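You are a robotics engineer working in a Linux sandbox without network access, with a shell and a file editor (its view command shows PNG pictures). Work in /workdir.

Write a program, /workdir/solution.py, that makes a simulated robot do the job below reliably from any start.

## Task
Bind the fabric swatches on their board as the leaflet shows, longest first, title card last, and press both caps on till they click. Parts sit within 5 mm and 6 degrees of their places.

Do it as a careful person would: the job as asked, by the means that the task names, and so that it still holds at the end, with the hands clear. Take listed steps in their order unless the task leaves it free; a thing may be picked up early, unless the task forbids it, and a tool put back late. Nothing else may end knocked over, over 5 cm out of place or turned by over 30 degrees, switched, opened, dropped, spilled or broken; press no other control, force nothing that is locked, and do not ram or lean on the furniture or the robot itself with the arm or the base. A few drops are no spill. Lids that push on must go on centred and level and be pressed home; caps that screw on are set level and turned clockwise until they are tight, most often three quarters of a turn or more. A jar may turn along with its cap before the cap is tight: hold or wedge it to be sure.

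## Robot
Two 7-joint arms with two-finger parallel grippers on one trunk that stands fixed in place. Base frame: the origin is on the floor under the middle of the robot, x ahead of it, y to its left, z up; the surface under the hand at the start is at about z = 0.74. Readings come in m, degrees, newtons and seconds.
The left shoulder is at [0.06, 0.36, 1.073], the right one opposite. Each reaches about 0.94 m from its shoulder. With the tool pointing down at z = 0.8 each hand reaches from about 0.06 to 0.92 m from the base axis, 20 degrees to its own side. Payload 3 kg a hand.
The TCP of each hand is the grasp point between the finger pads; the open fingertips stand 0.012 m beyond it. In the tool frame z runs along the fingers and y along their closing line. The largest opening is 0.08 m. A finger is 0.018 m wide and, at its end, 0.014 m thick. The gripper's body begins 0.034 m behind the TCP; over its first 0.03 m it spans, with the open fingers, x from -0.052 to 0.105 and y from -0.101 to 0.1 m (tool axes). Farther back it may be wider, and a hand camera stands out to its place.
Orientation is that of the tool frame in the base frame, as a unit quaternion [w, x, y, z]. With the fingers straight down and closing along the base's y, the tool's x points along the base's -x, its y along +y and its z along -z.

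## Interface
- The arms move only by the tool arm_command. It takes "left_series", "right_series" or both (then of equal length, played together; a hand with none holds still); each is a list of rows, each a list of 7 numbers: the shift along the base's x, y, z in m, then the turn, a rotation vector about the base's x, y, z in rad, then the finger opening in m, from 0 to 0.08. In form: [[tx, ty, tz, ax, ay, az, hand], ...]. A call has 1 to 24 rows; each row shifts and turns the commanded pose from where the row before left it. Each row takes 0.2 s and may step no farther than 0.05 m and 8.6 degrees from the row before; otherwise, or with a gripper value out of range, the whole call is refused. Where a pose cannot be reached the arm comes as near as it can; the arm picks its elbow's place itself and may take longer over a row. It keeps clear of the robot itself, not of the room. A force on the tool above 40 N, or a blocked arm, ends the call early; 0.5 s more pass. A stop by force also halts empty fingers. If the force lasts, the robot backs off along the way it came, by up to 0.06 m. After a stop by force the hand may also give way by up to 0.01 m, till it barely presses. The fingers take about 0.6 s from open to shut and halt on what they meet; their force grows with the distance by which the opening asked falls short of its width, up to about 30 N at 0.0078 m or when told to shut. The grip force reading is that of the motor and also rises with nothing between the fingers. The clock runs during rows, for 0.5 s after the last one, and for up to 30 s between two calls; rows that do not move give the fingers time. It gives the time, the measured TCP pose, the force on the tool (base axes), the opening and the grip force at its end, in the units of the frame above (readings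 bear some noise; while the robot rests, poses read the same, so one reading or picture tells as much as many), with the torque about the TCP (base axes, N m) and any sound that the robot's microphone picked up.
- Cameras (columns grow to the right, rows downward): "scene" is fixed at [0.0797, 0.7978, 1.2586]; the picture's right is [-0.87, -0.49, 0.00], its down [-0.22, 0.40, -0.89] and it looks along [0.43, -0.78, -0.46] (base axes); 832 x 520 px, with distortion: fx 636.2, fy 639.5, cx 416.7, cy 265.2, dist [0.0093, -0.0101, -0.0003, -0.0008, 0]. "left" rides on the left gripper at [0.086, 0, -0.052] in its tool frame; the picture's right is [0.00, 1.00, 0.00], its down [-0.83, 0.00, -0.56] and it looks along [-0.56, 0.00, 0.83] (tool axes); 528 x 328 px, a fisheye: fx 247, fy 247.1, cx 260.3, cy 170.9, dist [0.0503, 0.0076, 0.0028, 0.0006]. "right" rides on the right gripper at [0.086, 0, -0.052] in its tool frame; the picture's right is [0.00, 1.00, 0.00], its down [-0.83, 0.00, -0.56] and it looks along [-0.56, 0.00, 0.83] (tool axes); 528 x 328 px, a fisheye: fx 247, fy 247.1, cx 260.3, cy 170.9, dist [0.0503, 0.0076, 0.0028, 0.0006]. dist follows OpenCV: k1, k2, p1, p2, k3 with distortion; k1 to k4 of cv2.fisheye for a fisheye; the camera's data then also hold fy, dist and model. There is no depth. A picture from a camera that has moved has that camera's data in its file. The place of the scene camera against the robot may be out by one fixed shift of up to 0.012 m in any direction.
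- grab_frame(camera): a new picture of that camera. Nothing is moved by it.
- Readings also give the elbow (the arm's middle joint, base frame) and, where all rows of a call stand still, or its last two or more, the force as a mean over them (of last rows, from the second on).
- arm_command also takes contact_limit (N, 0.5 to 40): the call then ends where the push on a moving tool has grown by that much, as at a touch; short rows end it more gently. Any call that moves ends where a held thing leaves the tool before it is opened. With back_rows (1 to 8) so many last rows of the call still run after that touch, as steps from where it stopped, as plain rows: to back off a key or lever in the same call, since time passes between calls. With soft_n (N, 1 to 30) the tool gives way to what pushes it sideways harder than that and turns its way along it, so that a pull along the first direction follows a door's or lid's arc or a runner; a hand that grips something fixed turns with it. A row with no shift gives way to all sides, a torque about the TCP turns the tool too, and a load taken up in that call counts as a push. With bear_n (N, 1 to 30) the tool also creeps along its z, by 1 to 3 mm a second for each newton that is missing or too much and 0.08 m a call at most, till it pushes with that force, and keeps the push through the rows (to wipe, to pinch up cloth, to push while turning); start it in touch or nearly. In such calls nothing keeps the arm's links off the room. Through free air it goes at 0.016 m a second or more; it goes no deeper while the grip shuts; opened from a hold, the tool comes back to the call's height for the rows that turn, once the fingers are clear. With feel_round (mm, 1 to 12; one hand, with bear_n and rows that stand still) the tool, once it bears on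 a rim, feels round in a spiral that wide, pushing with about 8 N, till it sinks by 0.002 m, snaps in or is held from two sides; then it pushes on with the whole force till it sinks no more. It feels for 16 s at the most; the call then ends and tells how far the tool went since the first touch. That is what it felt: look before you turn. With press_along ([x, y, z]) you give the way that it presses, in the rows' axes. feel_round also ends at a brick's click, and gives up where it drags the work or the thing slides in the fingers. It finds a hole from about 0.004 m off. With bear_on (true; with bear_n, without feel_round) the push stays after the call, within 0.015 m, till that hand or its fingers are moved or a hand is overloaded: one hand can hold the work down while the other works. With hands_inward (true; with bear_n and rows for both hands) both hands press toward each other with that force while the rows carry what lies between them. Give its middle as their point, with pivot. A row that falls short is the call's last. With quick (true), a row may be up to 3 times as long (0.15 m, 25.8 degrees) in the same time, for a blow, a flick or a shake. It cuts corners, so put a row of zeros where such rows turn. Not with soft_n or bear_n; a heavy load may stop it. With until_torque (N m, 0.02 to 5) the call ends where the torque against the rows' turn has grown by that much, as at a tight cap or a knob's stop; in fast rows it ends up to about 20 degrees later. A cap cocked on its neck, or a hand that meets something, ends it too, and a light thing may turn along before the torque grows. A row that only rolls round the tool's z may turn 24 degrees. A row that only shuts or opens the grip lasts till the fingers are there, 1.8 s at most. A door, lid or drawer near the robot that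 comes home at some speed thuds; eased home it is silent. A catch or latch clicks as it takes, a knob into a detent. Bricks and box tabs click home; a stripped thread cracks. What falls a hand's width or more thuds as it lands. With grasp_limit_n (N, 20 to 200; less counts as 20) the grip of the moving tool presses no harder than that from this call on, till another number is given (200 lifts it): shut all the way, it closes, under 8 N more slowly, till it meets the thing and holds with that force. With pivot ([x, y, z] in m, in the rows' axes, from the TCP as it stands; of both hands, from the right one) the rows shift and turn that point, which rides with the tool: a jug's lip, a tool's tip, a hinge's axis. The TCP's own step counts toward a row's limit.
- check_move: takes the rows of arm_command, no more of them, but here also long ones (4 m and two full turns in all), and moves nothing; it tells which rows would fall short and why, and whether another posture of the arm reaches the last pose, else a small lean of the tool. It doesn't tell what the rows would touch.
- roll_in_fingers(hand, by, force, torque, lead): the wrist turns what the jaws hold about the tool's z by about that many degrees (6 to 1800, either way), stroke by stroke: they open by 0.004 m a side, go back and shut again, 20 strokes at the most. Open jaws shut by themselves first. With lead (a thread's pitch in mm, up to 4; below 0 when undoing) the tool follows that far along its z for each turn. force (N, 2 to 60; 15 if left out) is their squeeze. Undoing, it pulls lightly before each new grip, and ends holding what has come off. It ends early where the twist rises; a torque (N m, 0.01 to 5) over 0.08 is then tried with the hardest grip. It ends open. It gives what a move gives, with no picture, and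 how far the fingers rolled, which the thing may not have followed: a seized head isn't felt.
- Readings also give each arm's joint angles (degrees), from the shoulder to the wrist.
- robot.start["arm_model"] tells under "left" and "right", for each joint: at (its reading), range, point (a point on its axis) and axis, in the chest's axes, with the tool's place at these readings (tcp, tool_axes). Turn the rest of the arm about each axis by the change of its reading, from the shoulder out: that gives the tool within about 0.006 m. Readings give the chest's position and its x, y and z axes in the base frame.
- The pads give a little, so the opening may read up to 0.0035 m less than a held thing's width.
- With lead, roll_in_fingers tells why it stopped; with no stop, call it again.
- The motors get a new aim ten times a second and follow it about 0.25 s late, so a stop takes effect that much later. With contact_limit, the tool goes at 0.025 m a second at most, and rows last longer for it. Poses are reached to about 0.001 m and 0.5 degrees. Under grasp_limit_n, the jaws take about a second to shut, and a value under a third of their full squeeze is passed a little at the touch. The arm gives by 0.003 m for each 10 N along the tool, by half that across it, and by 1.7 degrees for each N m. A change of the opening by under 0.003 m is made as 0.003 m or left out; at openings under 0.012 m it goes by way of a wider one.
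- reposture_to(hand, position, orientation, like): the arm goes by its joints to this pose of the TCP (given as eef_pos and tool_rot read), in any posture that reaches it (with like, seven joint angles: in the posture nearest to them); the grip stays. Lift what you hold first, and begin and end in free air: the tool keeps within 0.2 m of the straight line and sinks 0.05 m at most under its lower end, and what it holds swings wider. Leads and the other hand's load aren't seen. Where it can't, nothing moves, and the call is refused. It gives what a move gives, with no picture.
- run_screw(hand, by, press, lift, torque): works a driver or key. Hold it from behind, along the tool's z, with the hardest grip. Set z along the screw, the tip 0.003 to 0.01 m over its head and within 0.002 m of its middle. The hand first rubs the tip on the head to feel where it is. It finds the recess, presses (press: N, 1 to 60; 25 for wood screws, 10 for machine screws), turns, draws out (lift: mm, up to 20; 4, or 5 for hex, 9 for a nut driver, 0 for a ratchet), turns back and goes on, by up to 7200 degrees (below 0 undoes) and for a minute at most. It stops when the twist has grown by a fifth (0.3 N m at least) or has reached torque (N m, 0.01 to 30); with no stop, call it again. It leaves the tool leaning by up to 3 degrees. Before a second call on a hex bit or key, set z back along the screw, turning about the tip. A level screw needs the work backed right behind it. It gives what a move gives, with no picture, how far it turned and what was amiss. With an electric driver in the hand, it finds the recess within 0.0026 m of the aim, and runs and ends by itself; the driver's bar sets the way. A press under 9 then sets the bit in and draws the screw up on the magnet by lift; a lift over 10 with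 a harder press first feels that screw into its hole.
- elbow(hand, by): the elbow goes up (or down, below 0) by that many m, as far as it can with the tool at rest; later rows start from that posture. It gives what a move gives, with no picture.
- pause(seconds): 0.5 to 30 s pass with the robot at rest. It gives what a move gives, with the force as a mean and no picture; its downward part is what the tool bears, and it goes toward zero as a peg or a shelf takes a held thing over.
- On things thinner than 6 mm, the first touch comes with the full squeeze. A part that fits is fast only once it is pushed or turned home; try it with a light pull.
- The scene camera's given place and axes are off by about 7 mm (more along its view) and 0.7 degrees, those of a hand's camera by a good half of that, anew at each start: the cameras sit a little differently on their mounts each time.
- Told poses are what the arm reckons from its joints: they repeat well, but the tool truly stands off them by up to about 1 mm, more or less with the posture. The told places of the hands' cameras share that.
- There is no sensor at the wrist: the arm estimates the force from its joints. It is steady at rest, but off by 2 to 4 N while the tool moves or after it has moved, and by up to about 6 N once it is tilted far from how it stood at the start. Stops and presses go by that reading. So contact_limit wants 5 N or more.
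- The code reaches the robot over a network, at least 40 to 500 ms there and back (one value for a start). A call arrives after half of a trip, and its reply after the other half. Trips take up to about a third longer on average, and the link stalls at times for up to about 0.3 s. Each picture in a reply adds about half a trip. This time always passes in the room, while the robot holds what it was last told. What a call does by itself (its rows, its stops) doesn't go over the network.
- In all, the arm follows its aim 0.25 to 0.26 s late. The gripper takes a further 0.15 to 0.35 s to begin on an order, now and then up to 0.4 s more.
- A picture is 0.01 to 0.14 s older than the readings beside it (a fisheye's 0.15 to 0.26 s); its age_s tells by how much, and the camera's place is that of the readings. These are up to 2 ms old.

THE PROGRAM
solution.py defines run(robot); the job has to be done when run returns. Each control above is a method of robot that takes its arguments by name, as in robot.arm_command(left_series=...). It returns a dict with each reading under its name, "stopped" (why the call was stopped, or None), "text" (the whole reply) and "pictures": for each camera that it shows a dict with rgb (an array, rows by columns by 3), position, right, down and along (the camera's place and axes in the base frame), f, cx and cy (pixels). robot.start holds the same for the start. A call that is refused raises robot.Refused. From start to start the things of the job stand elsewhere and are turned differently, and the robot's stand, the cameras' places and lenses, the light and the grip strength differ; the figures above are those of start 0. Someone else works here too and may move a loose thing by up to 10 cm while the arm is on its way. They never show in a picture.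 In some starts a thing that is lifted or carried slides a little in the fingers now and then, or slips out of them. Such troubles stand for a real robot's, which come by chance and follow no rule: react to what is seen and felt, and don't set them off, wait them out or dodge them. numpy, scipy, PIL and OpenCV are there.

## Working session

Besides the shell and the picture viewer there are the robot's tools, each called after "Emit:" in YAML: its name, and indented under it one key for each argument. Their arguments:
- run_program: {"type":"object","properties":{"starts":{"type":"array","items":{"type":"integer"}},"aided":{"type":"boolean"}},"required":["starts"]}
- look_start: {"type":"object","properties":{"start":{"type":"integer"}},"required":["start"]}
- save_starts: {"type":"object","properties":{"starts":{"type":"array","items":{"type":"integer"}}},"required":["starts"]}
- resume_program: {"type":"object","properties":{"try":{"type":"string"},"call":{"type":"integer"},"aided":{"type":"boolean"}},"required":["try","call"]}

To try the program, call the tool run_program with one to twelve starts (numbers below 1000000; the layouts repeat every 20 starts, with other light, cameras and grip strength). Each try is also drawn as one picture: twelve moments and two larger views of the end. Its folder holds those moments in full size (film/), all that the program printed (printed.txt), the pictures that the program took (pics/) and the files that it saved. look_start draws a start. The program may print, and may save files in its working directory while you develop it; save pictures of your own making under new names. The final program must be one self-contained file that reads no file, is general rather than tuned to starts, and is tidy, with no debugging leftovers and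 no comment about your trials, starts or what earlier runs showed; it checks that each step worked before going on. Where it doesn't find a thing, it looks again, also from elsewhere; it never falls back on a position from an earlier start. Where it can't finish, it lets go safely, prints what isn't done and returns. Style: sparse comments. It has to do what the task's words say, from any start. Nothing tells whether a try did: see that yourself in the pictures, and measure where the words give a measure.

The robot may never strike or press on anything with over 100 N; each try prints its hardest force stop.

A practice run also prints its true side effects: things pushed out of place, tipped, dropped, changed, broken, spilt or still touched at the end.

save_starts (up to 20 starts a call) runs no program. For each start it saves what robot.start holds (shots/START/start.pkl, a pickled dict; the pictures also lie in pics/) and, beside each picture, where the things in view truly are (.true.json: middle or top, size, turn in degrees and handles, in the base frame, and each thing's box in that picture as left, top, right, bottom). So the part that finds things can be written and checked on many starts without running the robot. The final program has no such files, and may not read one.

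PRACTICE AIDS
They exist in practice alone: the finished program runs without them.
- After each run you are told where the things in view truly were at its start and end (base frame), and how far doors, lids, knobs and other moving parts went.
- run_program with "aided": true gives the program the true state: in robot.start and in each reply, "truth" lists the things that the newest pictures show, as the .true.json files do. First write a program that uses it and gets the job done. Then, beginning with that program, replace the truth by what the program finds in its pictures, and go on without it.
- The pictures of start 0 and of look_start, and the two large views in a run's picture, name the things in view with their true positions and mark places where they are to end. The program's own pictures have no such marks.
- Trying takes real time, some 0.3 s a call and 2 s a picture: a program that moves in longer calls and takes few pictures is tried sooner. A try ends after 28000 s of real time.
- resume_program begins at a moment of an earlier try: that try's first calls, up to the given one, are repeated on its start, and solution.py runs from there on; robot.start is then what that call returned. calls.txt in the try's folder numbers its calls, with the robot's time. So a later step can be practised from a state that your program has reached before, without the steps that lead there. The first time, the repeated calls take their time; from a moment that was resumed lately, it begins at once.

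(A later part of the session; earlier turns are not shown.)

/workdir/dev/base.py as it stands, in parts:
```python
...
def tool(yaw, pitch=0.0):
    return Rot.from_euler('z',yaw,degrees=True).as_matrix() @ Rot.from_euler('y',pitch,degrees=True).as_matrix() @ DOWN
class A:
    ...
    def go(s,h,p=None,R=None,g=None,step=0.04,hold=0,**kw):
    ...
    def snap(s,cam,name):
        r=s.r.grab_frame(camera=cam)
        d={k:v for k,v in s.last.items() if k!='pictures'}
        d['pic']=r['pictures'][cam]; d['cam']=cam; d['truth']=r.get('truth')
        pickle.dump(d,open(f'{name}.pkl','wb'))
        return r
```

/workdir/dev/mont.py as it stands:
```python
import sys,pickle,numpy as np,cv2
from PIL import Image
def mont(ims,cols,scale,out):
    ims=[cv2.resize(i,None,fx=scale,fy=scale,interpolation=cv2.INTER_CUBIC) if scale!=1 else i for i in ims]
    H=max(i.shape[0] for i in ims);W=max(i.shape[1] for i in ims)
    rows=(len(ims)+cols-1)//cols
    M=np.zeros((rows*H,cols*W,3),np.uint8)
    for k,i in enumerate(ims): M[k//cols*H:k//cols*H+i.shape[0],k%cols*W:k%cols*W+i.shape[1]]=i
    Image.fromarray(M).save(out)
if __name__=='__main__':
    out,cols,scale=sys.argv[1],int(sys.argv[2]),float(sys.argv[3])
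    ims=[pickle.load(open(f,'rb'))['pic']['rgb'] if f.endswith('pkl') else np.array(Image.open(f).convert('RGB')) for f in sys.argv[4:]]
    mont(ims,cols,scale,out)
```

```bash
cd /workdir; cat >> dev/base.py <<'EOF'
def lean(yaw,pitch):
    return Rot.from_euler('ZY',[yaw,-pitch],degrees=True).as_matrix()@np.diag([1.,-1,-1])
def u(yaw): return np.array([np.cos(np.radians(yaw)),np.sin(np.radians(yaw)),0])
Z=np.array([0,0,1.])
EOF
cat dev/base.py > solution.py; cat >> solution.py <<'EOF'
def run(robot):
    a=A(robot)
    def J(h): print('  J',a.last[h+'_joint angles'],a.last[h+'_elbow'])
    a.go('left',[0.5,0.35,1.0],tool(-90)); a.go('left',[0.55,0.35,0.95],lean(0,25),hold=2); J('left'); a.snap('left','b0')
    h='right'
    a.go(h,[0.5,-0.25,1.0],tool(90)); a.go(h,[0.62,-0.2,0.9],lean(0,25),hold=2); J(h); a.snap(h,'b1')
    c=np.array([0.721,-0.126,0.7535]); y=-1
    holes=c+u(y)*0.071
    g=holes-u(y)*0.035
    a.go(h,g+Z*0.06,lean(y,25),hold=2); J(h); a.snap(h,'b2')
    a.go(h,g+Z*0.02,lean(y,25),g=0.072,hold=2); a.snap(h,'b3')
    a.go(h,g+Z*0.004,lean(y,25),hold=2,contact_limit=8); a.snap(h,'b4'); a.snap('scene','s4')
    L=robot.arm_command(right_series=[[0,0,0,0,0,0,0.0]],grasp_limit_n=20); a.last=L; a.grip[h]=0; print(L['text'])
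    a.snap(h,'b5')
    a.go(h,g+Z*0.07,lean(y,25),hold=2); a.snap(h,'b6')
    y=3
    posts=np.array([0.615,0.049,0.802])+u(y)*0.0705
    a.go(h,posts-u(y)*0.07+Z*0.02,lean(y,25),hold=2); J(h); a.snap(h,'b7')
    a.go(h,posts-u(y)*0.035+Z*0.012,lean(y,25),hold=2); a.snap(h,'b8'); a.snap('scene','s8')
EOF
```

```text
(no output)
```

Emit:
run_program:
  starts: [4]
  aided: true

```text
start 4: the program ran to its end; ended at 29 s after 22 calls; force stops 0; side effects: swatch blue is still touched; picture: runs/005_start4/film.png
truly, at the start (base frame, m): swatch board middle [0.615, 0.049, 0.771], turned -87.0 degrees; fabric swatch middle [0.721, -0.126, 0.753], turned -91.0 degrees; fabric swatch middle [0.705, 0.37, 0.753], turned -84.0 degrees; fabric swatch middle [0.721, 0.197, 0.753], turned -84.0 degrees; fabric swatch middle [0.719, -0.3, 0.753], turned -91.0 degrees; fabric swatch middle [0.696, 0.457, 0.753], turned -84.0 degrees; fabric swatch middle [0.722, -0.039, 0.753], turned -91.0 degrees; fabric swatch middle [0.713, 0.283, 0.753], turned -84.0 degrees; title card middle [0.72, -0.213, 0.753], turned -91.0 degrees; brass cap middle [0.528, -0.079, 0.748], turned 5.0 degrees; brass cap middle [0.476, -0.036, 0.748], turned -89.0 degrees; card rest middle [0.709, 0.327, 0.745], turned -84.0 degrees; card rest middle [0.721, -0.17, 0.745], turned -91.0 degrees
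truly, at the end (base frame, m): swatch board middle [0.615, 0.049, 0.771], turned -87.0 degrees; fabric swatch middle [0.615, 0.048, 0.811], turned -87.0 degrees; fabric swatch middle [0.705, 0.37, 0.753], turned -84.0 degrees; fabric swatch middle [0.721, 0.197, 0.753], turned -84.0 degrees; fabric swatch middle [0.719, -0.3, 0.753], turned -91.0 degrees; fabric swatch middle [0.696, 0.457, 0.753], turned -84.0 degrees; fabric swatch middle [0.722, -0.039, 0.753], turned -91.0 degrees; fabric swatch middle [0.713, 0.283, 0.753], turned -84.0 degrees; title card middle [0.72, -0.213, 0.753], turned -91.0 degrees; brass cap middle [0.528, -0.079, 0.748], turned 5.0 degrees; brass cap middle [0.476, -0.036, 0.748], turned -89.0 degrees; card rest middle [0.721, -0.17, 0.745], turned -91.0 degrees; card rest middle [0.709, 0.327, 0.745], turned -84.0 degrees; swatch leaflet middle [0.962, 0.117, 0.873], turned -101.0 degrees
[-0.13, -0.1, 0.12] open 0.0801 0.1 stop None pics [] t 2.9
go left [0.55 0.35 0.95] -> [0.5494, 0.3504, 0.9494] F [-0.8, -1.9, 1.2] T [0.12, 0.11, 0.34] open 0.0801 0.1 stop None pics [] t 6.2
  J [15.3, -3.8, -16.2, 154.3, -11.9, 4.0, -168.9] [0.1221, 0.3671, 1.3941]
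go right [ 0.5  -0.25  1.  ] -> [0.4992, -0.2504, 1.0] F [-0.8, 1.1, 2.9] T [-0.15, -0.2, 0.11] open 0.0801 0.0 stop None pics [] t 9.6
go right [ 0.62 -0.2   0.9 ] -> [0.6201, -0.1993, 0.9011] F [-0.5, 1.8, 2.3] T [-0.18, 0.1, -0.04] open 0.0801 0.0 stop None pics [] t 13.1
  J [14.9, 16.0, -2.5, 134.0, -37.2, 6.9, -131.3] [0.2211, -0.3209, 1.3539]
go right [ 0.757  -0.1266  0.8135] -> [0.7575, -0.1269, 0.813] F [-0.4, 1.4, 1.0] T [-0.16, -0.03, -0.03] open 0.0801 0.1 stop None pics [] t 15.5
  J [17.4, 45.9, -0.2, 97.4, -30.4, 14.8, -133.7] [0.3319, -0.2751, 1.234]
go right [ 0.757  -0.1266  0.7735] -> [0.757, -0.1267, 0.7742] F [0.6, -1.3, 0.7] T [0.15, -0.04, 0.19] open 0.0721 0.1 stop None pics [] t 17.1
go right [ 0.757  -0.1266  0.7575] -> [0.7571, -0.1265, 0.7571] F [-1.1, -0.8, 2.5] T [0.05, 0.09, 0.16] open 0.0721 0.0 stop None pics [] t 19.3
t: 21.9
left_eef_pos: [0.5497, 0.3506, 0.9495]
left_tool_rot: [-0.001, 0.975, 0.005, 0.221]
left_wrist_force: [0.5, -1.6, 1.4]
left_mean force: [0.52, -1.65, 1.38]
left_torque: [0.13, 0.3, 0.13]
left_opening: 0.0801
left_finger_force: 0.2
left_joint angles: [15.3, -3.8, -16.2, 154.3, -11.9, 4.0, -168.9]
left_elbow: [0.1221, 0.3671, 1.3941]
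right_eef_pos: [0.7571, -0.1265, 0.7571]
right_tool_rot: [0.005, 0.976, -0.008, 0.218]
right_wrist_force: [-1.2, -0.9, 2.5]
right_mean force: [-1.1, -0.83, 2.4]
right_torque: [0.05, 0.07, 0.17]
right_opening: 0.0556
right_finger_force: 21.2
right_joint angles: [19.5, 53.2, -3.2, 93.7, -32.2, 11.0, -130.4]
right_elbow: [0.3459, -0.2631, 1.197]
right joints allow a turn about the tool's z of: [310.0, -100.0]
chest position: [-0.0001, -0.0, 1.0728]
chest axes: [[1.0, 0.0, 0.0], [0.0, 1.0, 0.0], [0.0, 0.0, 1.0]]
go right [ 0.757  -0.1266  0.8235] -> [0.7568, -0.127, 0.8235] F [0.6, 0.9, 1.2] T [-0.17, 0.04, -0.05] open 0.0556 21.1 stop None pics [] t 23.7
go right [0.6155 0.049  0.822 ] -> [0.6154, 0.049, 0.822] F [-0.8, 0.7, 1.6] T [-0.1, -0.07, 0.03] open 0.0556 21.1 stop None pics [] t 26.4
  J [41.2, 39.1, -6.2, 106.9, -37.1, 16.1, -111.5] [0.2641, -0.1929, 1.2671]
go right [0.6505 0.0509 0.814 ] -> [0.6504, 0.0503, 0.8143] F [-2.0, -0.2, 2.5] T [-0.01, -0.01, 0.08] open 0.0556 20.8 stop None pics [] t 28.1
```

```bash
cd /workdir; R=$(ls -d runs/* | tail -1); grep -E '^(go|  J|right_(open|fing))' $R/printed.txt;  python3 dev/mont.py pics/a.png 3 1.25 $R/b[0-8].pkl; python3 dev/mont.py pics/b.png 2 1.2 $R/s[48].pkl
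```

```text
go left [0.5  0.35 1.  ] -> [0.5, 0.3502, 1.0011] F [0.5, -0.8, 0.2] T [-0.13, -0.1, 0.12] open 0.0801 0.1 stop None pics [] t 2.9
go left [0.55 0.35 0.95] -> [0.5494, 0.3504, 0.9494] F [-0.8, -1.9, 1.2] T [0.12, 0.11, 0.34] open 0.0801 0.1 stop None pics [] t 6.2
  J [15.3, -3.8, -16.2, 154.3, -11.9, 4.0, -168.9] [0.1221, 0.3671, 1.3941]
go right [ 0.5  -0.25  1.  ] -> [0.4992, -0.2504, 1.0] F [-0.8, 1.1, 2.9] T [-0.15, -0.2, 0.11] open 0.0801 0.0 stop None pics [] t 9.6
go right [ 0.62 -0.2   0.9 ] -> [0.6201, -0.1993, 0.9011] F [-0.5, 1.8, 2.3] T [-0.18, 0.1, -0.04] open 0.0801 0.0 stop None pics [] t 13.1
  J [14.9, 16.0, -2.5, 134.0, -37.2, 6.9, -131.3] [0.2211, -0.3209, 1.3539]
go right [ 0.757  -0.1266  0.8135] -> [0.7575, -0.1269, 0.813] F [-0.4, 1.4, 1.0] T [-0.16, -0.03, -0.03] open 0.0801 0.1 stop None pics [] t 15.5
  J [17.4, 45.9, -0.2, 97.4, -30.4, 14.8, -133.7] [0.3319, -0.2751, 1.234]
go right [ 0.757  -0.1266  0.7735] -> [0.757, -0.1267, 0.7742] F [0.6, -1.3, 0.7] T [0.15, -0.04, 0.19] open 0.0721 0.1 stop None pics [] t 17.1
go right [ 0.757  -0.1266  0.7575] -> [0.7571, -0.1265, 0.7571] F [-1.1, -0.8, 2.5] T [0.05, 0.09, 0.16] open 0.0721 0.0 stop None pics [] t 19.3
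right_opening: 0.0556
right_finger_force: 21.2
go right [ 0.757  -0.1266  0.8235] -> [0.7568, -0.127, 0.8235] F [0.6, 0.9, 1.2] T [-0.17, 0.04, -0.05] open 0.0556 21.1 stop None pics [] t 23.7
go right [0.6155 0.049  0.822 ] -> [0.6154, 0.049, 0.822] F [-0.8, 0.7, 1.6] T [-0.1, -0.07, 0.03] open 0.0556 21.1 stop None pics [] t 26.4
  J [41.2, 39.1, -6.2, 106.9, -37.1, 16.1, -111.5] [0.2641, -0.1929, 1.2671]
go right [0.6505 0.0509 0.814 ] -> [0.6504, 0.0503, 0.8143] F [-2.0, -0.2, 2.5] T [-0.01, -0.01, 0.08] open 0.0556 20.8 stop None pics [] t 28.1
```

View /workdir/pics/a.png

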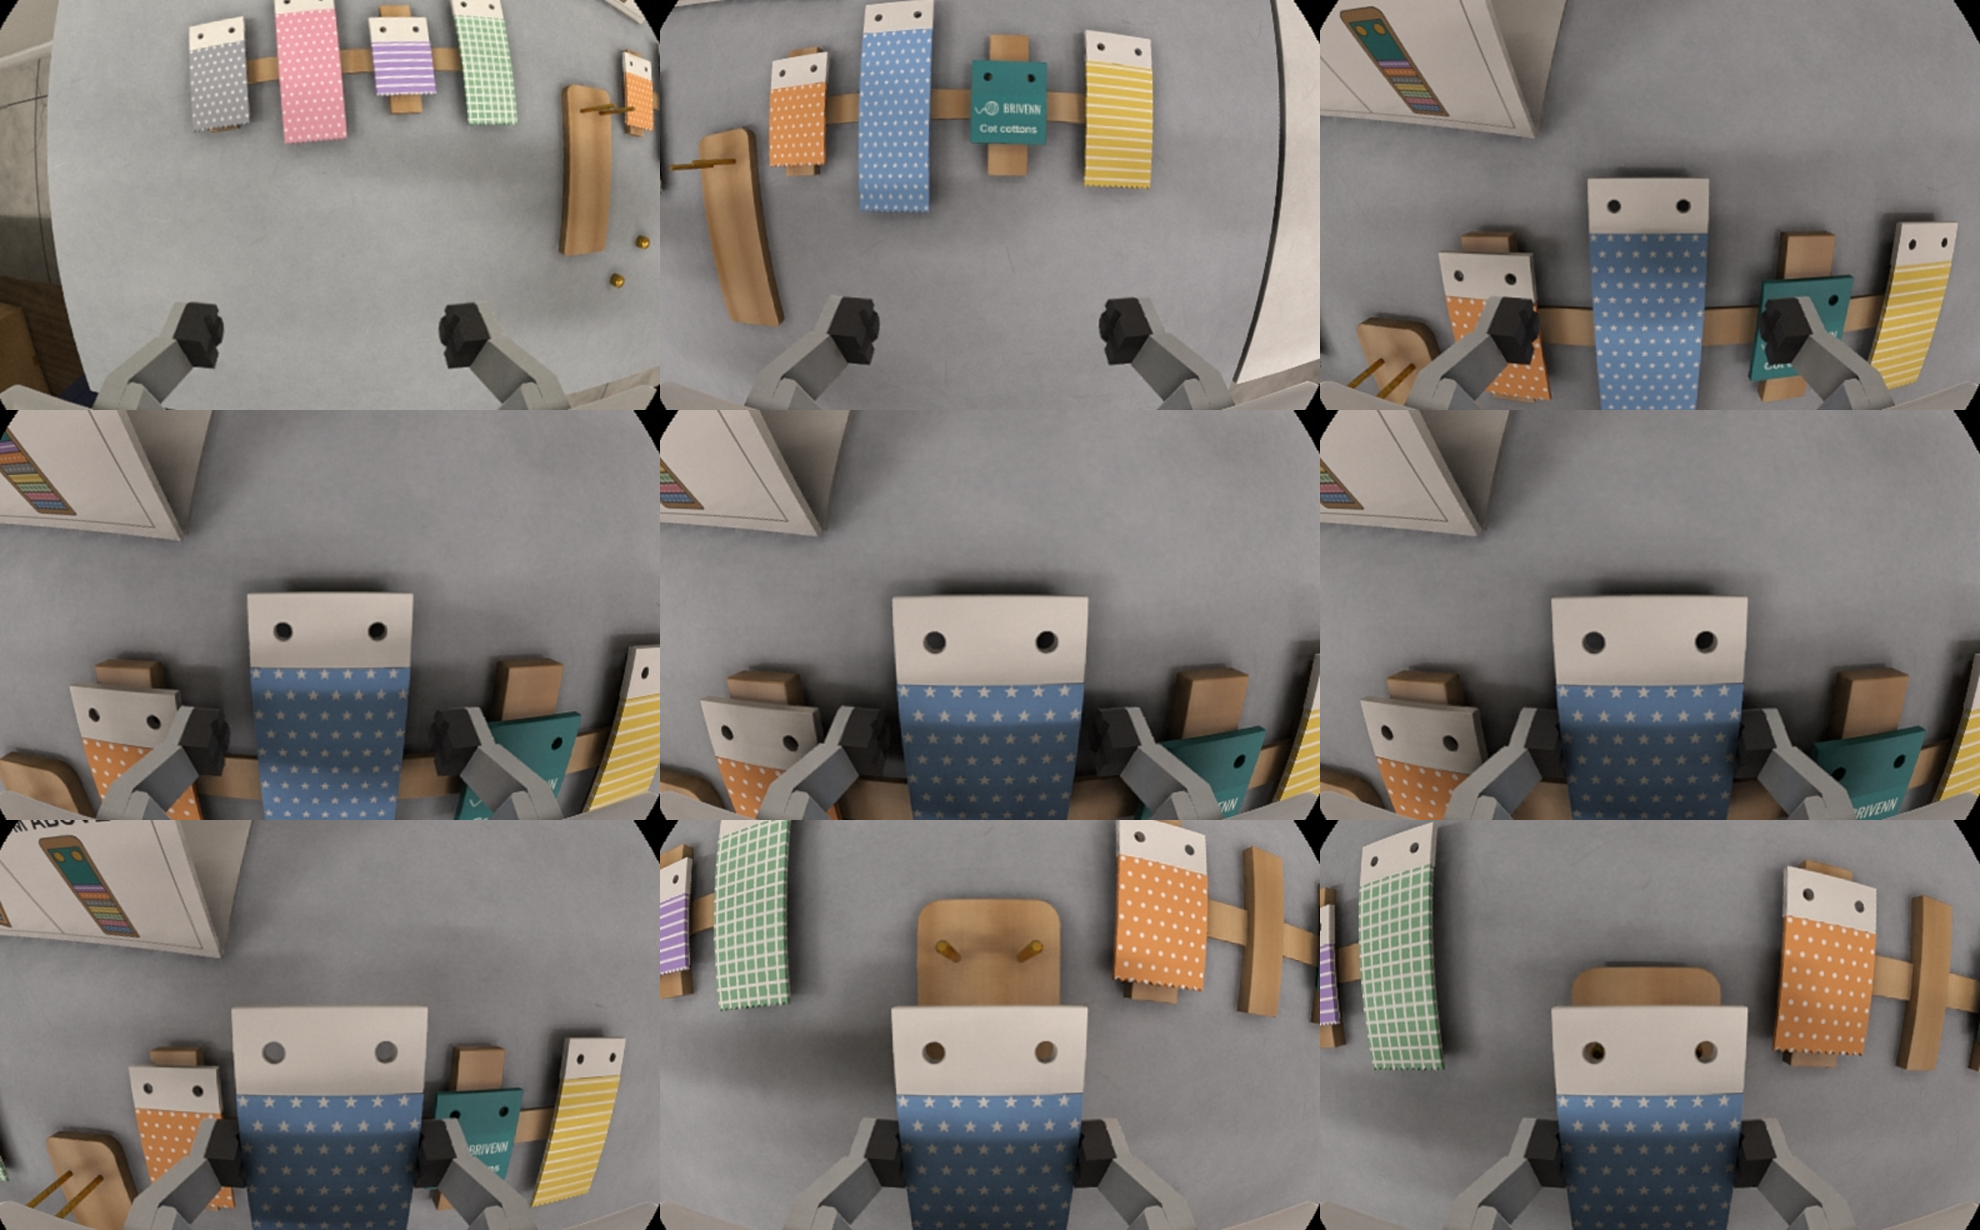

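View /workdir/pics/b.png

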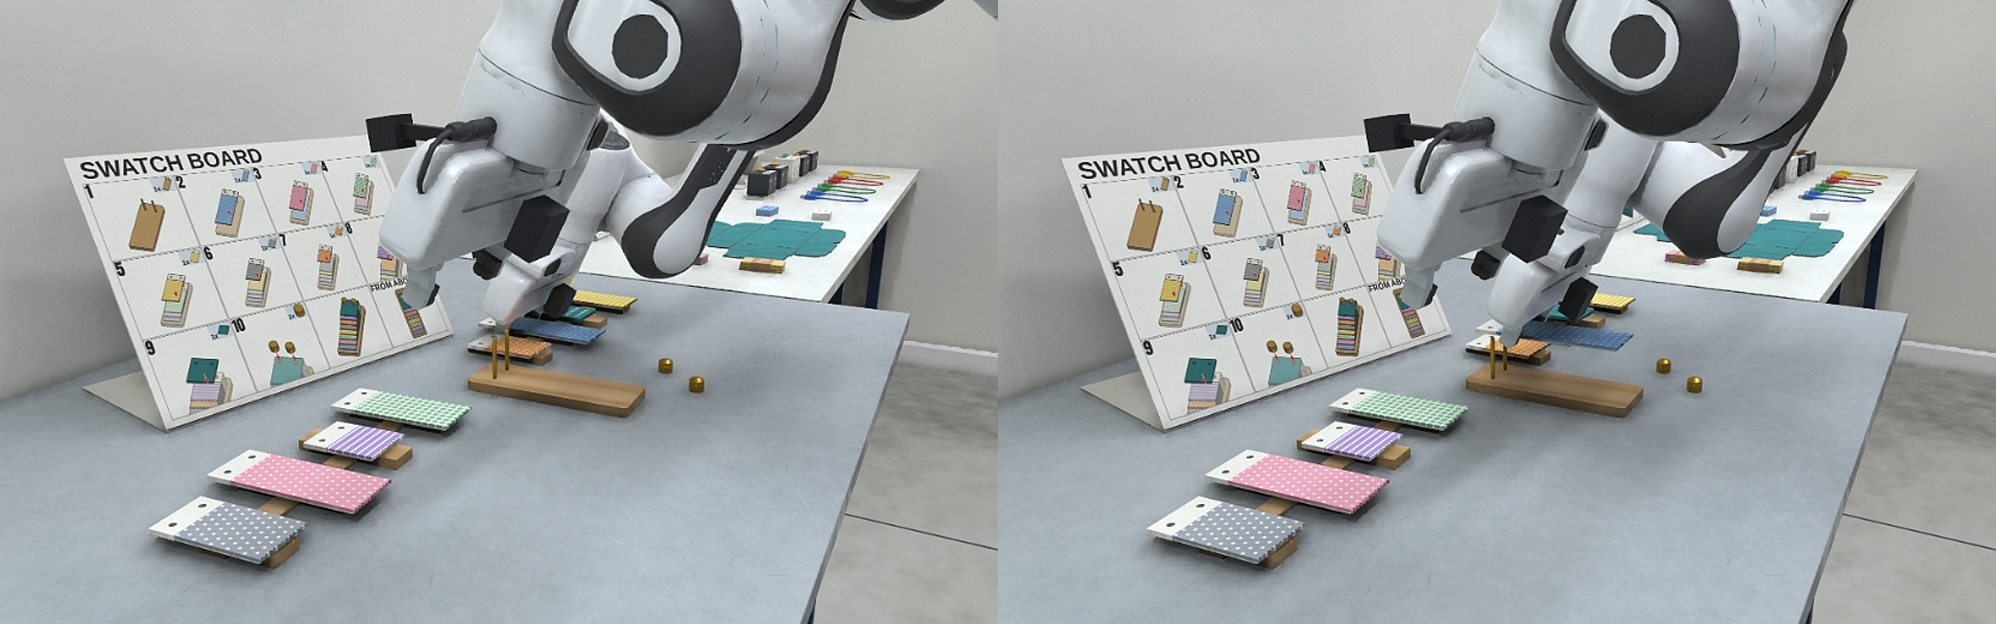

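```bash
cd /workdir; cat dev/base.py > solution.py; cat >> solution.py <<'EOF'
def run(robot):
    a=A(robot)
    def J(h): print('  J',a.last[h+'_joint angles'],a.last[h+'_elbow'])
    a.go('right',[0.48,-0.40,0.98],tool(0))
    for h,s in (('left',1),('right',-1)):
        a.go(h,[0.50,s*0.09,0.93],tool(0),hold=2); a.snap(h,h+'0')
        a.go(h,[0.50,s*0.36,0.93],tool(0),hold=2); a.snap(h,h+'1')
        a.go(h,[0.58,s*0.36,0.92],tool(-90*s))
        a.go(h,[0.68,s*0.36,0.90],lean(0,30),hold=2); J(h); a.snap(h,h+'2')
        a.go(h,[0.68,s*0.20,0.88],lean(0,30),hold=2); J(h); a.snap(h,h+'3')
        a.go(h,[0.68,s*0.04,0.90],lean(0,30),hold=2); J(h); a.snap(h,h+'4')
        a.go(h,[0.58,s*0.45,0.95],lean(0,15),hold=2); J(h)
EOF
```

```text
(no output)
```

Emit:
run_program:
  starts: [0,1,2,3,5,6,7,8,9,10]
  aided: true

```text
start 0: the program ran to its end; ended at 39 s after 25 calls; force stops 0; side effects: none; picture: runs/006_start0/film.png
truly, at the start (base frame, m): swatch board middle [0.463, -0.126, 0.771], turned 93.0 degrees; fabric swatch middle [0.673, -0.177, 0.753], turned -84.0 degrees; fabric swatch middle [0.514, 0.301, 0.753], turned -72.0 degrees; fabric swatch middle [0.568, 0.135, 0.753], turned -72.0 degrees; fabric swatch middle [0.69, -0.35, 0.753], turned -84.0 degrees; fabric swatch middle [0.487, 0.383, 0.753], turned -72.0 degrees; fabric swatch middle [0.664, -0.09, 0.753], turned -84.0 degrees; fabric swatch middle [0.541, 0.218, 0.753], turned -72.0 degrees; title card middle [0.682, -0.263, 0.753], turned -84.0 degrees; brass cap middle [0.696, 0.055, 0.748], turned -76.0 degrees; brass cap middle [0.69, 0.004, 0.748], turned -61.0 degrees; card rest middle [0.528, 0.259, 0.745], turned -72.0 degrees; card rest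 middle [0.677, -0.22, 0.745], turned -84.0 degrees; swatch leaflet middle [0.869, 0.092, 0.873], turned -91.0 degrees
truly, at the end (base frame, m): swatch board middle [0.463, -0.126, 0.771], turned 93.0 degrees; fabric swatch middle [0.673, -0.177, 0.753], turned -84.0 degrees; fabric swatch middle [0.514, 0.301, 0.753], turned -72.0 degrees; fabric swatch middle [0.568, 0.135, 0.753], turned -72.0 degrees; fabric swatch middle [0.69, -0.35, 0.753], turned -84.0 degrees; fabric swatch middle [0.487, 0.383, 0.753], turned -72.0 degrees; fabric swatch middle [0.664, -0.09, 0.753], turned -84.0 degrees; fabric swatch middle [0.541, 0.218, 0.753], turned -72.0 degrees; title card middle [0.682, -0.263, 0.753], turned -84.0 degrees; brass cap middle [0.696, 0.055, 0.748], turned -76.0 degrees; brass cap middle [0.69, 0.004, 0.748], turned -61.0 degrees; card rest middle [0.528, 0.259, 0.745], turned -72.0 degrees; card rest middle [0.677, -0.22, 0.745], turned -84.0 degrees; mitten pack middle [0.59, -0.78, 0.748], turned -4.0 degrees; folded bib middle [0.45, -0.78, 0.748], turned 3.0 degrees
s [] t 1.2
go left [0.5  0.09 0.93] -> [0.5004, 0.0906, 0.9301] F [2.5, -0.2, 1.1] T [0.11, 0.24, -0.04] open 0.08 0.0 stop None pics [] t 2.8
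go left [0.5  0.36 0.93] -> [0.499, 0.3595, 0.9301] F [2.2, -0.9, 0.2] T [0.17, 0.18, 0.0] open 0.08 0.0 stop None pics [] t 5.3
go left [0.58 0.36 0.92] -> [0.5809, 0.3601, 0.9205] F [2.6, -0.3, -0.3] T [-0.04, 0.12, 0.13] open 0.08 0.1 stop None pics [] t 8.3
go left [0.68 0.36 0.9 ] -> [0.6807, 0.3594, 0.8999] F [1.8, -1.4, 0.0] T [0.11, 0.17, -0.1] open 0.08 0.1 stop None pics [] t 11.8
  J [-10.8, 21.6, 6.5, 129.9, -28.8, -1.3, -156.1] [0.2512, 0.3871, 1.336]
go left [0.68 0.2  0.88] -> [0.6798, 0.1999, 0.8792] F [0.6, -1.5, 0.9] T [0.09, -0.04, -0.03] open 0.08 0.1 stop None pics [] t 13.9
  J [27.8, 26.9, -16.5, 125.0, -28.0, -0.1, -137.2] [0.26, 0.2812, 1.3191]
go left [0.68 0.04 0.9 ] -> [0.6796, 0.04, 0.9011] F [1.2, -0.4, -0.1] T [0.05, 0.1, -0.07] open 0.08 0.0 stop None pics [] t 16.1
  J [43.2, 31.4, -17.5, 111.4, -25.3, 13.4, -126.3] [0.2459, 0.2189, 1.3022]
go left [0.58 0.45 0.95] -> [0.5798, 0.4509, 0.949] F [2.1, -0.1, 0.0] T [-0.01, -0.01, -0.09] open 0.08 0.0 stop None pics [] t 19.4
  J [-7.1, 2.2, -2.7, 141.1, 7.3, 22.0, -196.4] [0.1532, 0.3761, 1.3859]
go right [ 0.5  -0.09  0.93] -> [0.4996, -0.0901, 0.9307] F [-1.1, -0.6, 1.0] T [0.12, -0.21, -0.02] open 0.08 0.1 stop None pics [] t 22.0
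go right [ 0.5  -0.36  0.93] -> [0.5001, -0.3607, 0.9295] F [-0.5, -0.8, 0.8] T [0.12, -0.18, 0.11] open 0.08 0.2 stop None pics [] t 24.6
go right [ 0.58 -0.36  0.92] -> [0.5805, -0.3596, 0.9194] F [-1.7, -0.9, 0.6] T [0.24, -0.31, 0.01] open 0.08 0.0 stop None pics [] t 27.6
go right [ 0.68 -0.36  0.9 ] -> [0.6805, -0.3591, 0.9008] F [-0.2, 1.1, 1.2] T [-0.06, 0.0, -0.02] open 0.08 0.0 stop None pics [] t 31.0
  J [-14.1, 21.9, 9.0, 128.9, -36.8, -0.1, -149.7] [0.251, -0.395, 1.3361]
go right [ 0.68 -0.2   0.88] -> [0.6799, -0.2002, 0.88] F [0.3, 0.9, 0.7] T [-0.02, 0.09, -0.01] open 0.08 0.1 stop None pics [] t 33.2
  J [20.7, 26.4, -10.7, 123.4, -40.7, 2.0, -127.2] [0.2651, -0.299, 1.32]
go right [ 0.68 -0.04  0.9 ] -> [0.6801, -0.0403, 0.9] F [-0.4, 1.3, 0.6] T [0.04, -0.14, 0.12] open 0.08 0.0 stop None pics [] t 35.4
  J [33.0, 30.7, -7.4, 110.3, -39.2, 15.4, -116.9] [0.2599, -0.2428, 1.3031]
go right [ 0.58 -0.45  0.95] -> [0.5797, -0.4497, 0.9495] F [-1.4, 0.1, 0.4] T [0.09, -0.27, 0.08] open 0.08 0.1 stop None pics [] t 38.7
  J [-19.2, 2.1, 9.4, 141.2, 5.6, 21.9, -194.8] [0.1519, -0.3779, 1.386]

start 1: the program ran to its end; ended at 37 s after 25 calls; force stops 0; side effects: none; picture: runs/006_start1/film.png
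truly, at the start (base frame, m): swatch board middle [0.677, 0.0, 0.771], turned -90.0 degrees; fabric swatch middle [0.58, -0.214, 0.753], turned -79.0 degrees; fabric swatch middle [0.591, 0.302, 0.753], turned -102.0 degrees; fabric swatch middle [0.554, 0.132, 0.753], turned -102.0 degrees; fabric swatch middle [0.614, -0.384, 0.753], turned -79.0 degrees; fabric swatch middle [0.609, 0.387, 0.753], turned -102.0 degrees; fabric swatch middle [0.563, -0.128, 0.753], turned -79.0 degrees; fabric swatch middle [0.572, 0.217, 0.753], turned -102.0 degrees; title card middle [0.597, -0.299, 0.753], turned -79.0 degrees; brass cap middle [0.514, -0.043, 0.748], turned -96.0 degrees; brass cap middle [0.537, -0.001, 0.748], turned -144.0 degrees; card rest middle [0.589, -0.256, 0.745], turned -79.0 degrees; card rest middle [0.582, 0.26, 0.745], turned -102.0 degrees
truly, at the end (base frame, m): swatch board middle [0.677, 0.0, 0.771], turned -90.0 degrees; fabric swatch middle [0.58, -0.214, 0.753], turned -79.0 degrees; fabric swatch middle [0.591, 0.302, 0.753], turned -102.0 degrees; fabric swatch middle [0.554, 0.132, 0.753], turned -102.0 degrees; fabric swatch middle [0.614, -0.384, 0.753], turned -79.0 degrees; fabric swatch middle [0.609, 0.387, 0.753], turned -102.0 degrees; fabric swatch middle [0.563, -0.128, 0.753], turned -79.0 degrees; fabric swatch middle [0.572, 0.217, 0.753], turned -102.0 degrees; title card middle [0.597, -0.299, 0.753], turned -79.0 degrees; brass cap middle [0.514, -0.043, 0.748], turned -96.0 degrees; brass cap middle [0.537, -0.001, 0.748], turned -144.0 degrees; card rest middle [0.582, 0.26, 0.745], turned -102.0 degrees; card rest middle [0.589, -0.256, 0.745], turned -79.0 degrees; mitten pack middle [0.64, -0.78, 0.748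], turned -4.0 degrees; folded bib middle [0.5, -0.78, 0.748], turned 3.0 degrees
 0.09 0.93] -> [0.4993, 0.09, 0.9302] F [0.4, -0.5, 1.8] T [-0.06, 0.03, -0.07] open 0.0799 0.0 stop None pics [] t 3.1
go left [0.5  0.36 0.93] -> [0.5001, 0.3604, 0.9301] F [-1.2, -1.2, 2.2] T [0.22, -0.1, -0.06] open 0.0799 0.0 stop None pics [] t 5.5
go left [0.58 0.36 0.92] -> [0.5805, 0.3604, 0.9207] F [0.4, 2.3, 1.7] T [-0.13, 0.22, -0.03] open 0.0799 0.0 stop None pics [] t 8.4
go left [0.68 0.36 0.9 ] -> [0.6806, 0.3601, 0.8997] F [-1.7, -1.6, 1.2] T [0.23, 0.03, 0.11] open 0.0799 0.2 stop None pics [] t 11.7
  J [-8.6, 21.6, 4.0, 129.8, -31.1, -1.8, -153.6] [0.252, 0.383, 1.3361]
go left [0.68 0.2  0.88] -> [0.6799, 0.2002, 0.8805] F [-0.9, -1.4, 2.0] T [0.15, 0.21, -0.11] open 0.0799 0.0 stop None pics [] t 13.7
  J [25.8, 26.5, -14.7, 124.8, -29.6, 0.4, -136.6] [0.2599, 0.286, 1.32]
go left [0.68 0.04 0.9 ] -> [0.6801, 0.0403, 0.8995] F [0.2, -0.7, 1.4] T [0.15, 0.23, 0.12] open 0.0799 0.1 stop None pics [] t 15.8
  J [42.4, 31.5, -16.8, 111.3, -27.1, 13.3, -124.7] [0.248, 0.2209, 1.3009]
go left [0.58 0.45 0.95] -> [0.5794, 0.4497, 0.9503] F [1.2, -0.3, 1.7] T [-0.01, 0.35, 0.04] open 0.0799 0.1 stop None pics [] t 19.0
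  J [-8.4, 2.0, -1.4, 141.0, 6.8, 22.6, -195.9] [0.1522, 0.376, 1.386]
go right [ 0.5  -0.09  0.93] -> [0.4999, -0.0904, 0.9306] F [0.5, 1.3, 2.7] T [-0.17, 0.02, 0.1] open 0.0799 0.1 stop None pics [] t 21.5
go right [ 0.5  -0.36  0.93] -> [0.4999, -0.3605, 0.9293] F [-0.5, -1.3, -0.1] T [0.06, 0.01, -0.03] open 0.0799 0.0 stop None pics [] t 24.0
go right [ 0.58 -0.36  0.92] -> [0.5799, -0.3598, 0.9206] F [-1.1, 0.1, -0.7] T [-0.13, -0.18, -0.01] open 0.0799 0.0 stop None pics [] t 26.8
go right [ 0.68 -0.36  0.9 ] -> [0.6795, -0.36, 0.9003] F [-2.1, 0.9, 2.6] T [-0.05, 0.01, 0.05] open 0.0799 0.1 stop None pics [] t 30.1
  J [-13.1, 21.8, 7.8, 129.1, -37.1, -0.6, -149.5] [0.2509, -0.393, 1.336]
go right [ 0.68 -0.2   0.88] -> [0.6802, -0.1995, 0.88] F [-0.5, -1.1, 0.0] T [0.14, 0.08, 0.15] open 0.0799 0.0 stop None pics [] t 32.2
  J [21.3, 26.4, -11.3, 123.2, -41.2, 1.9, -126.8] [0.2639, -0.2969, 1.3201]
go right [ 0.68 -0.04  0.9 ] -> [0.6801, -0.0406, 0.8994] F [0.8, -1.1, 1.3] T [0.17, 0.07, 0.08] open 0.0799 0.0 stop None pics [] t 34.2
  J [32.6, 30.7, -6.9, 110.1, -38.7, 15.7, -117.3] [0.261, -0.243, 1.3031]
go right [ 0.58 -0.45  0.95] -> [0.5801, -0.4498, 0.9504] F [0.0, 1.6, -0.3] T [-0.2, -0.03, 0.03] open 0.0799 0.0 stop None pics [] t 37.5
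  J [-19.5, 2.1, 9.6, 141.1, 5.7, 22.2, -194.4] [0.152, -0.3779, 1.3861]

start 2: the program ran to its end; ended at 47 s after 25 calls; force stops 0; side effects: none; picture: runs/006_start2/film.png
truly, at the start (base frame, m): swatch board middle [0.631, 0.067, 0.771], turned -88.0 degrees; fabric swatch middle [0.658, -0.126, 0.753], turned -90.0 degrees; fabric swatch middle [0.535, 0.415, 0.753], turned -101.0 degrees; fabric swatch middle [0.502, 0.245, 0.753], turned -101.0 degrees; fabric swatch middle [0.657, -0.3, 0.753], turned -90.0 degrees; fabric swatch middle [0.552, 0.501, 0.753], turned -101.0 degrees; fabric swatch middle [0.659, -0.039, 0.753], turned -90.0 degrees; fabric swatch middle [0.519, 0.33, 0.753], turned -101.0 degrees; title card middle [0.658, -0.213, 0.753], turned -90.0 degrees; brass cap middle [0.502, 0.096, 0.748], turned -57.0 degrees; brass cap middle [0.471, -0.175, 0.748], turned -2.0 degrees; card rest middle [0.527, 0.373, 0.745], turned -101.0 degrees; swatch leaflet middle [0.905, 0.212, 0.873], turned -87.0 degrees; card rest middle [0.658, -0.17, 0.745], turned -90.0 degrees
truly, at the end (base frame, m): swatch board middle [0.631, 0.067, 0.771], turned -88.0 degrees; fabric swatch middle [0.658, -0.126, 0.753], turned -90.0 degrees; fabric swatch middle [0.535, 0.415, 0.753], turned -101.0 degrees; fabric swatch middle [0.502, 0.245, 0.753], turned -101.0 degrees; fabric swatch middle [0.657, -0.3, 0.753], turned -90.0 degrees; fabric swatch middle [0.552, 0.501, 0.753], turned -101.0 degrees; fabric swatch middle [0.659, -0.039, 0.753], turned -90.0 degrees; fabric swatch middle [0.519, 0.33, 0.753], turned -101.0 degrees; title card middle [0.658, -0.213, 0.753], turned -90.0 degrees; brass cap middle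 [0.502, 0.096, 0.748], turned -57.0 degrees; brass cap middle [0.471, -0.175, 0.748], turned -2.0 degrees; card rest middle [0.527, 0.373, 0.745], turned -101.0 degrees; mitten pack middle [0.59, -0.68, 0.748], turned -4.0 degrees; folded bib middle [0.45, -0.68, 0.748], turned 3.0 degrees; card rest middle [0.658, -0.17, 0.745], turned -90.0 degrees; teal mailer left inner wall middle [0.488, -0.786, 0.741], turned to 0.0 degrees (shut 90.0, open 0.0)
truly, parts that move: teal mailer left inner wall turns from 90 (shut) to 0 (open) degrees: 0 at the start, 0 to 0 on the way, 0 at the end
.09 0.93] -> [0.4996, 0.0899, 0.9298] F [2.0, -0.4, -0.1] T [0.19, 0.27, -0.02] open 0.0799 0.2 stop None pics [] t 4.0
go left [0.5  0.36 0.93] -> [0.5006, 0.3608, 0.9296] F [2.1, -0.1, -0.3] T [0.04, 0.23, 0.12] open 0.0799 0.0 stop None pics [] t 7.3
go left [0.58 0.36 0.92] -> [0.5795, 0.3594, 0.9194] F [0.8, -0.7, -1.1] T [0.04, 0.16, 0.0] open 0.0799 0.1 stop None pics [] t 11.0
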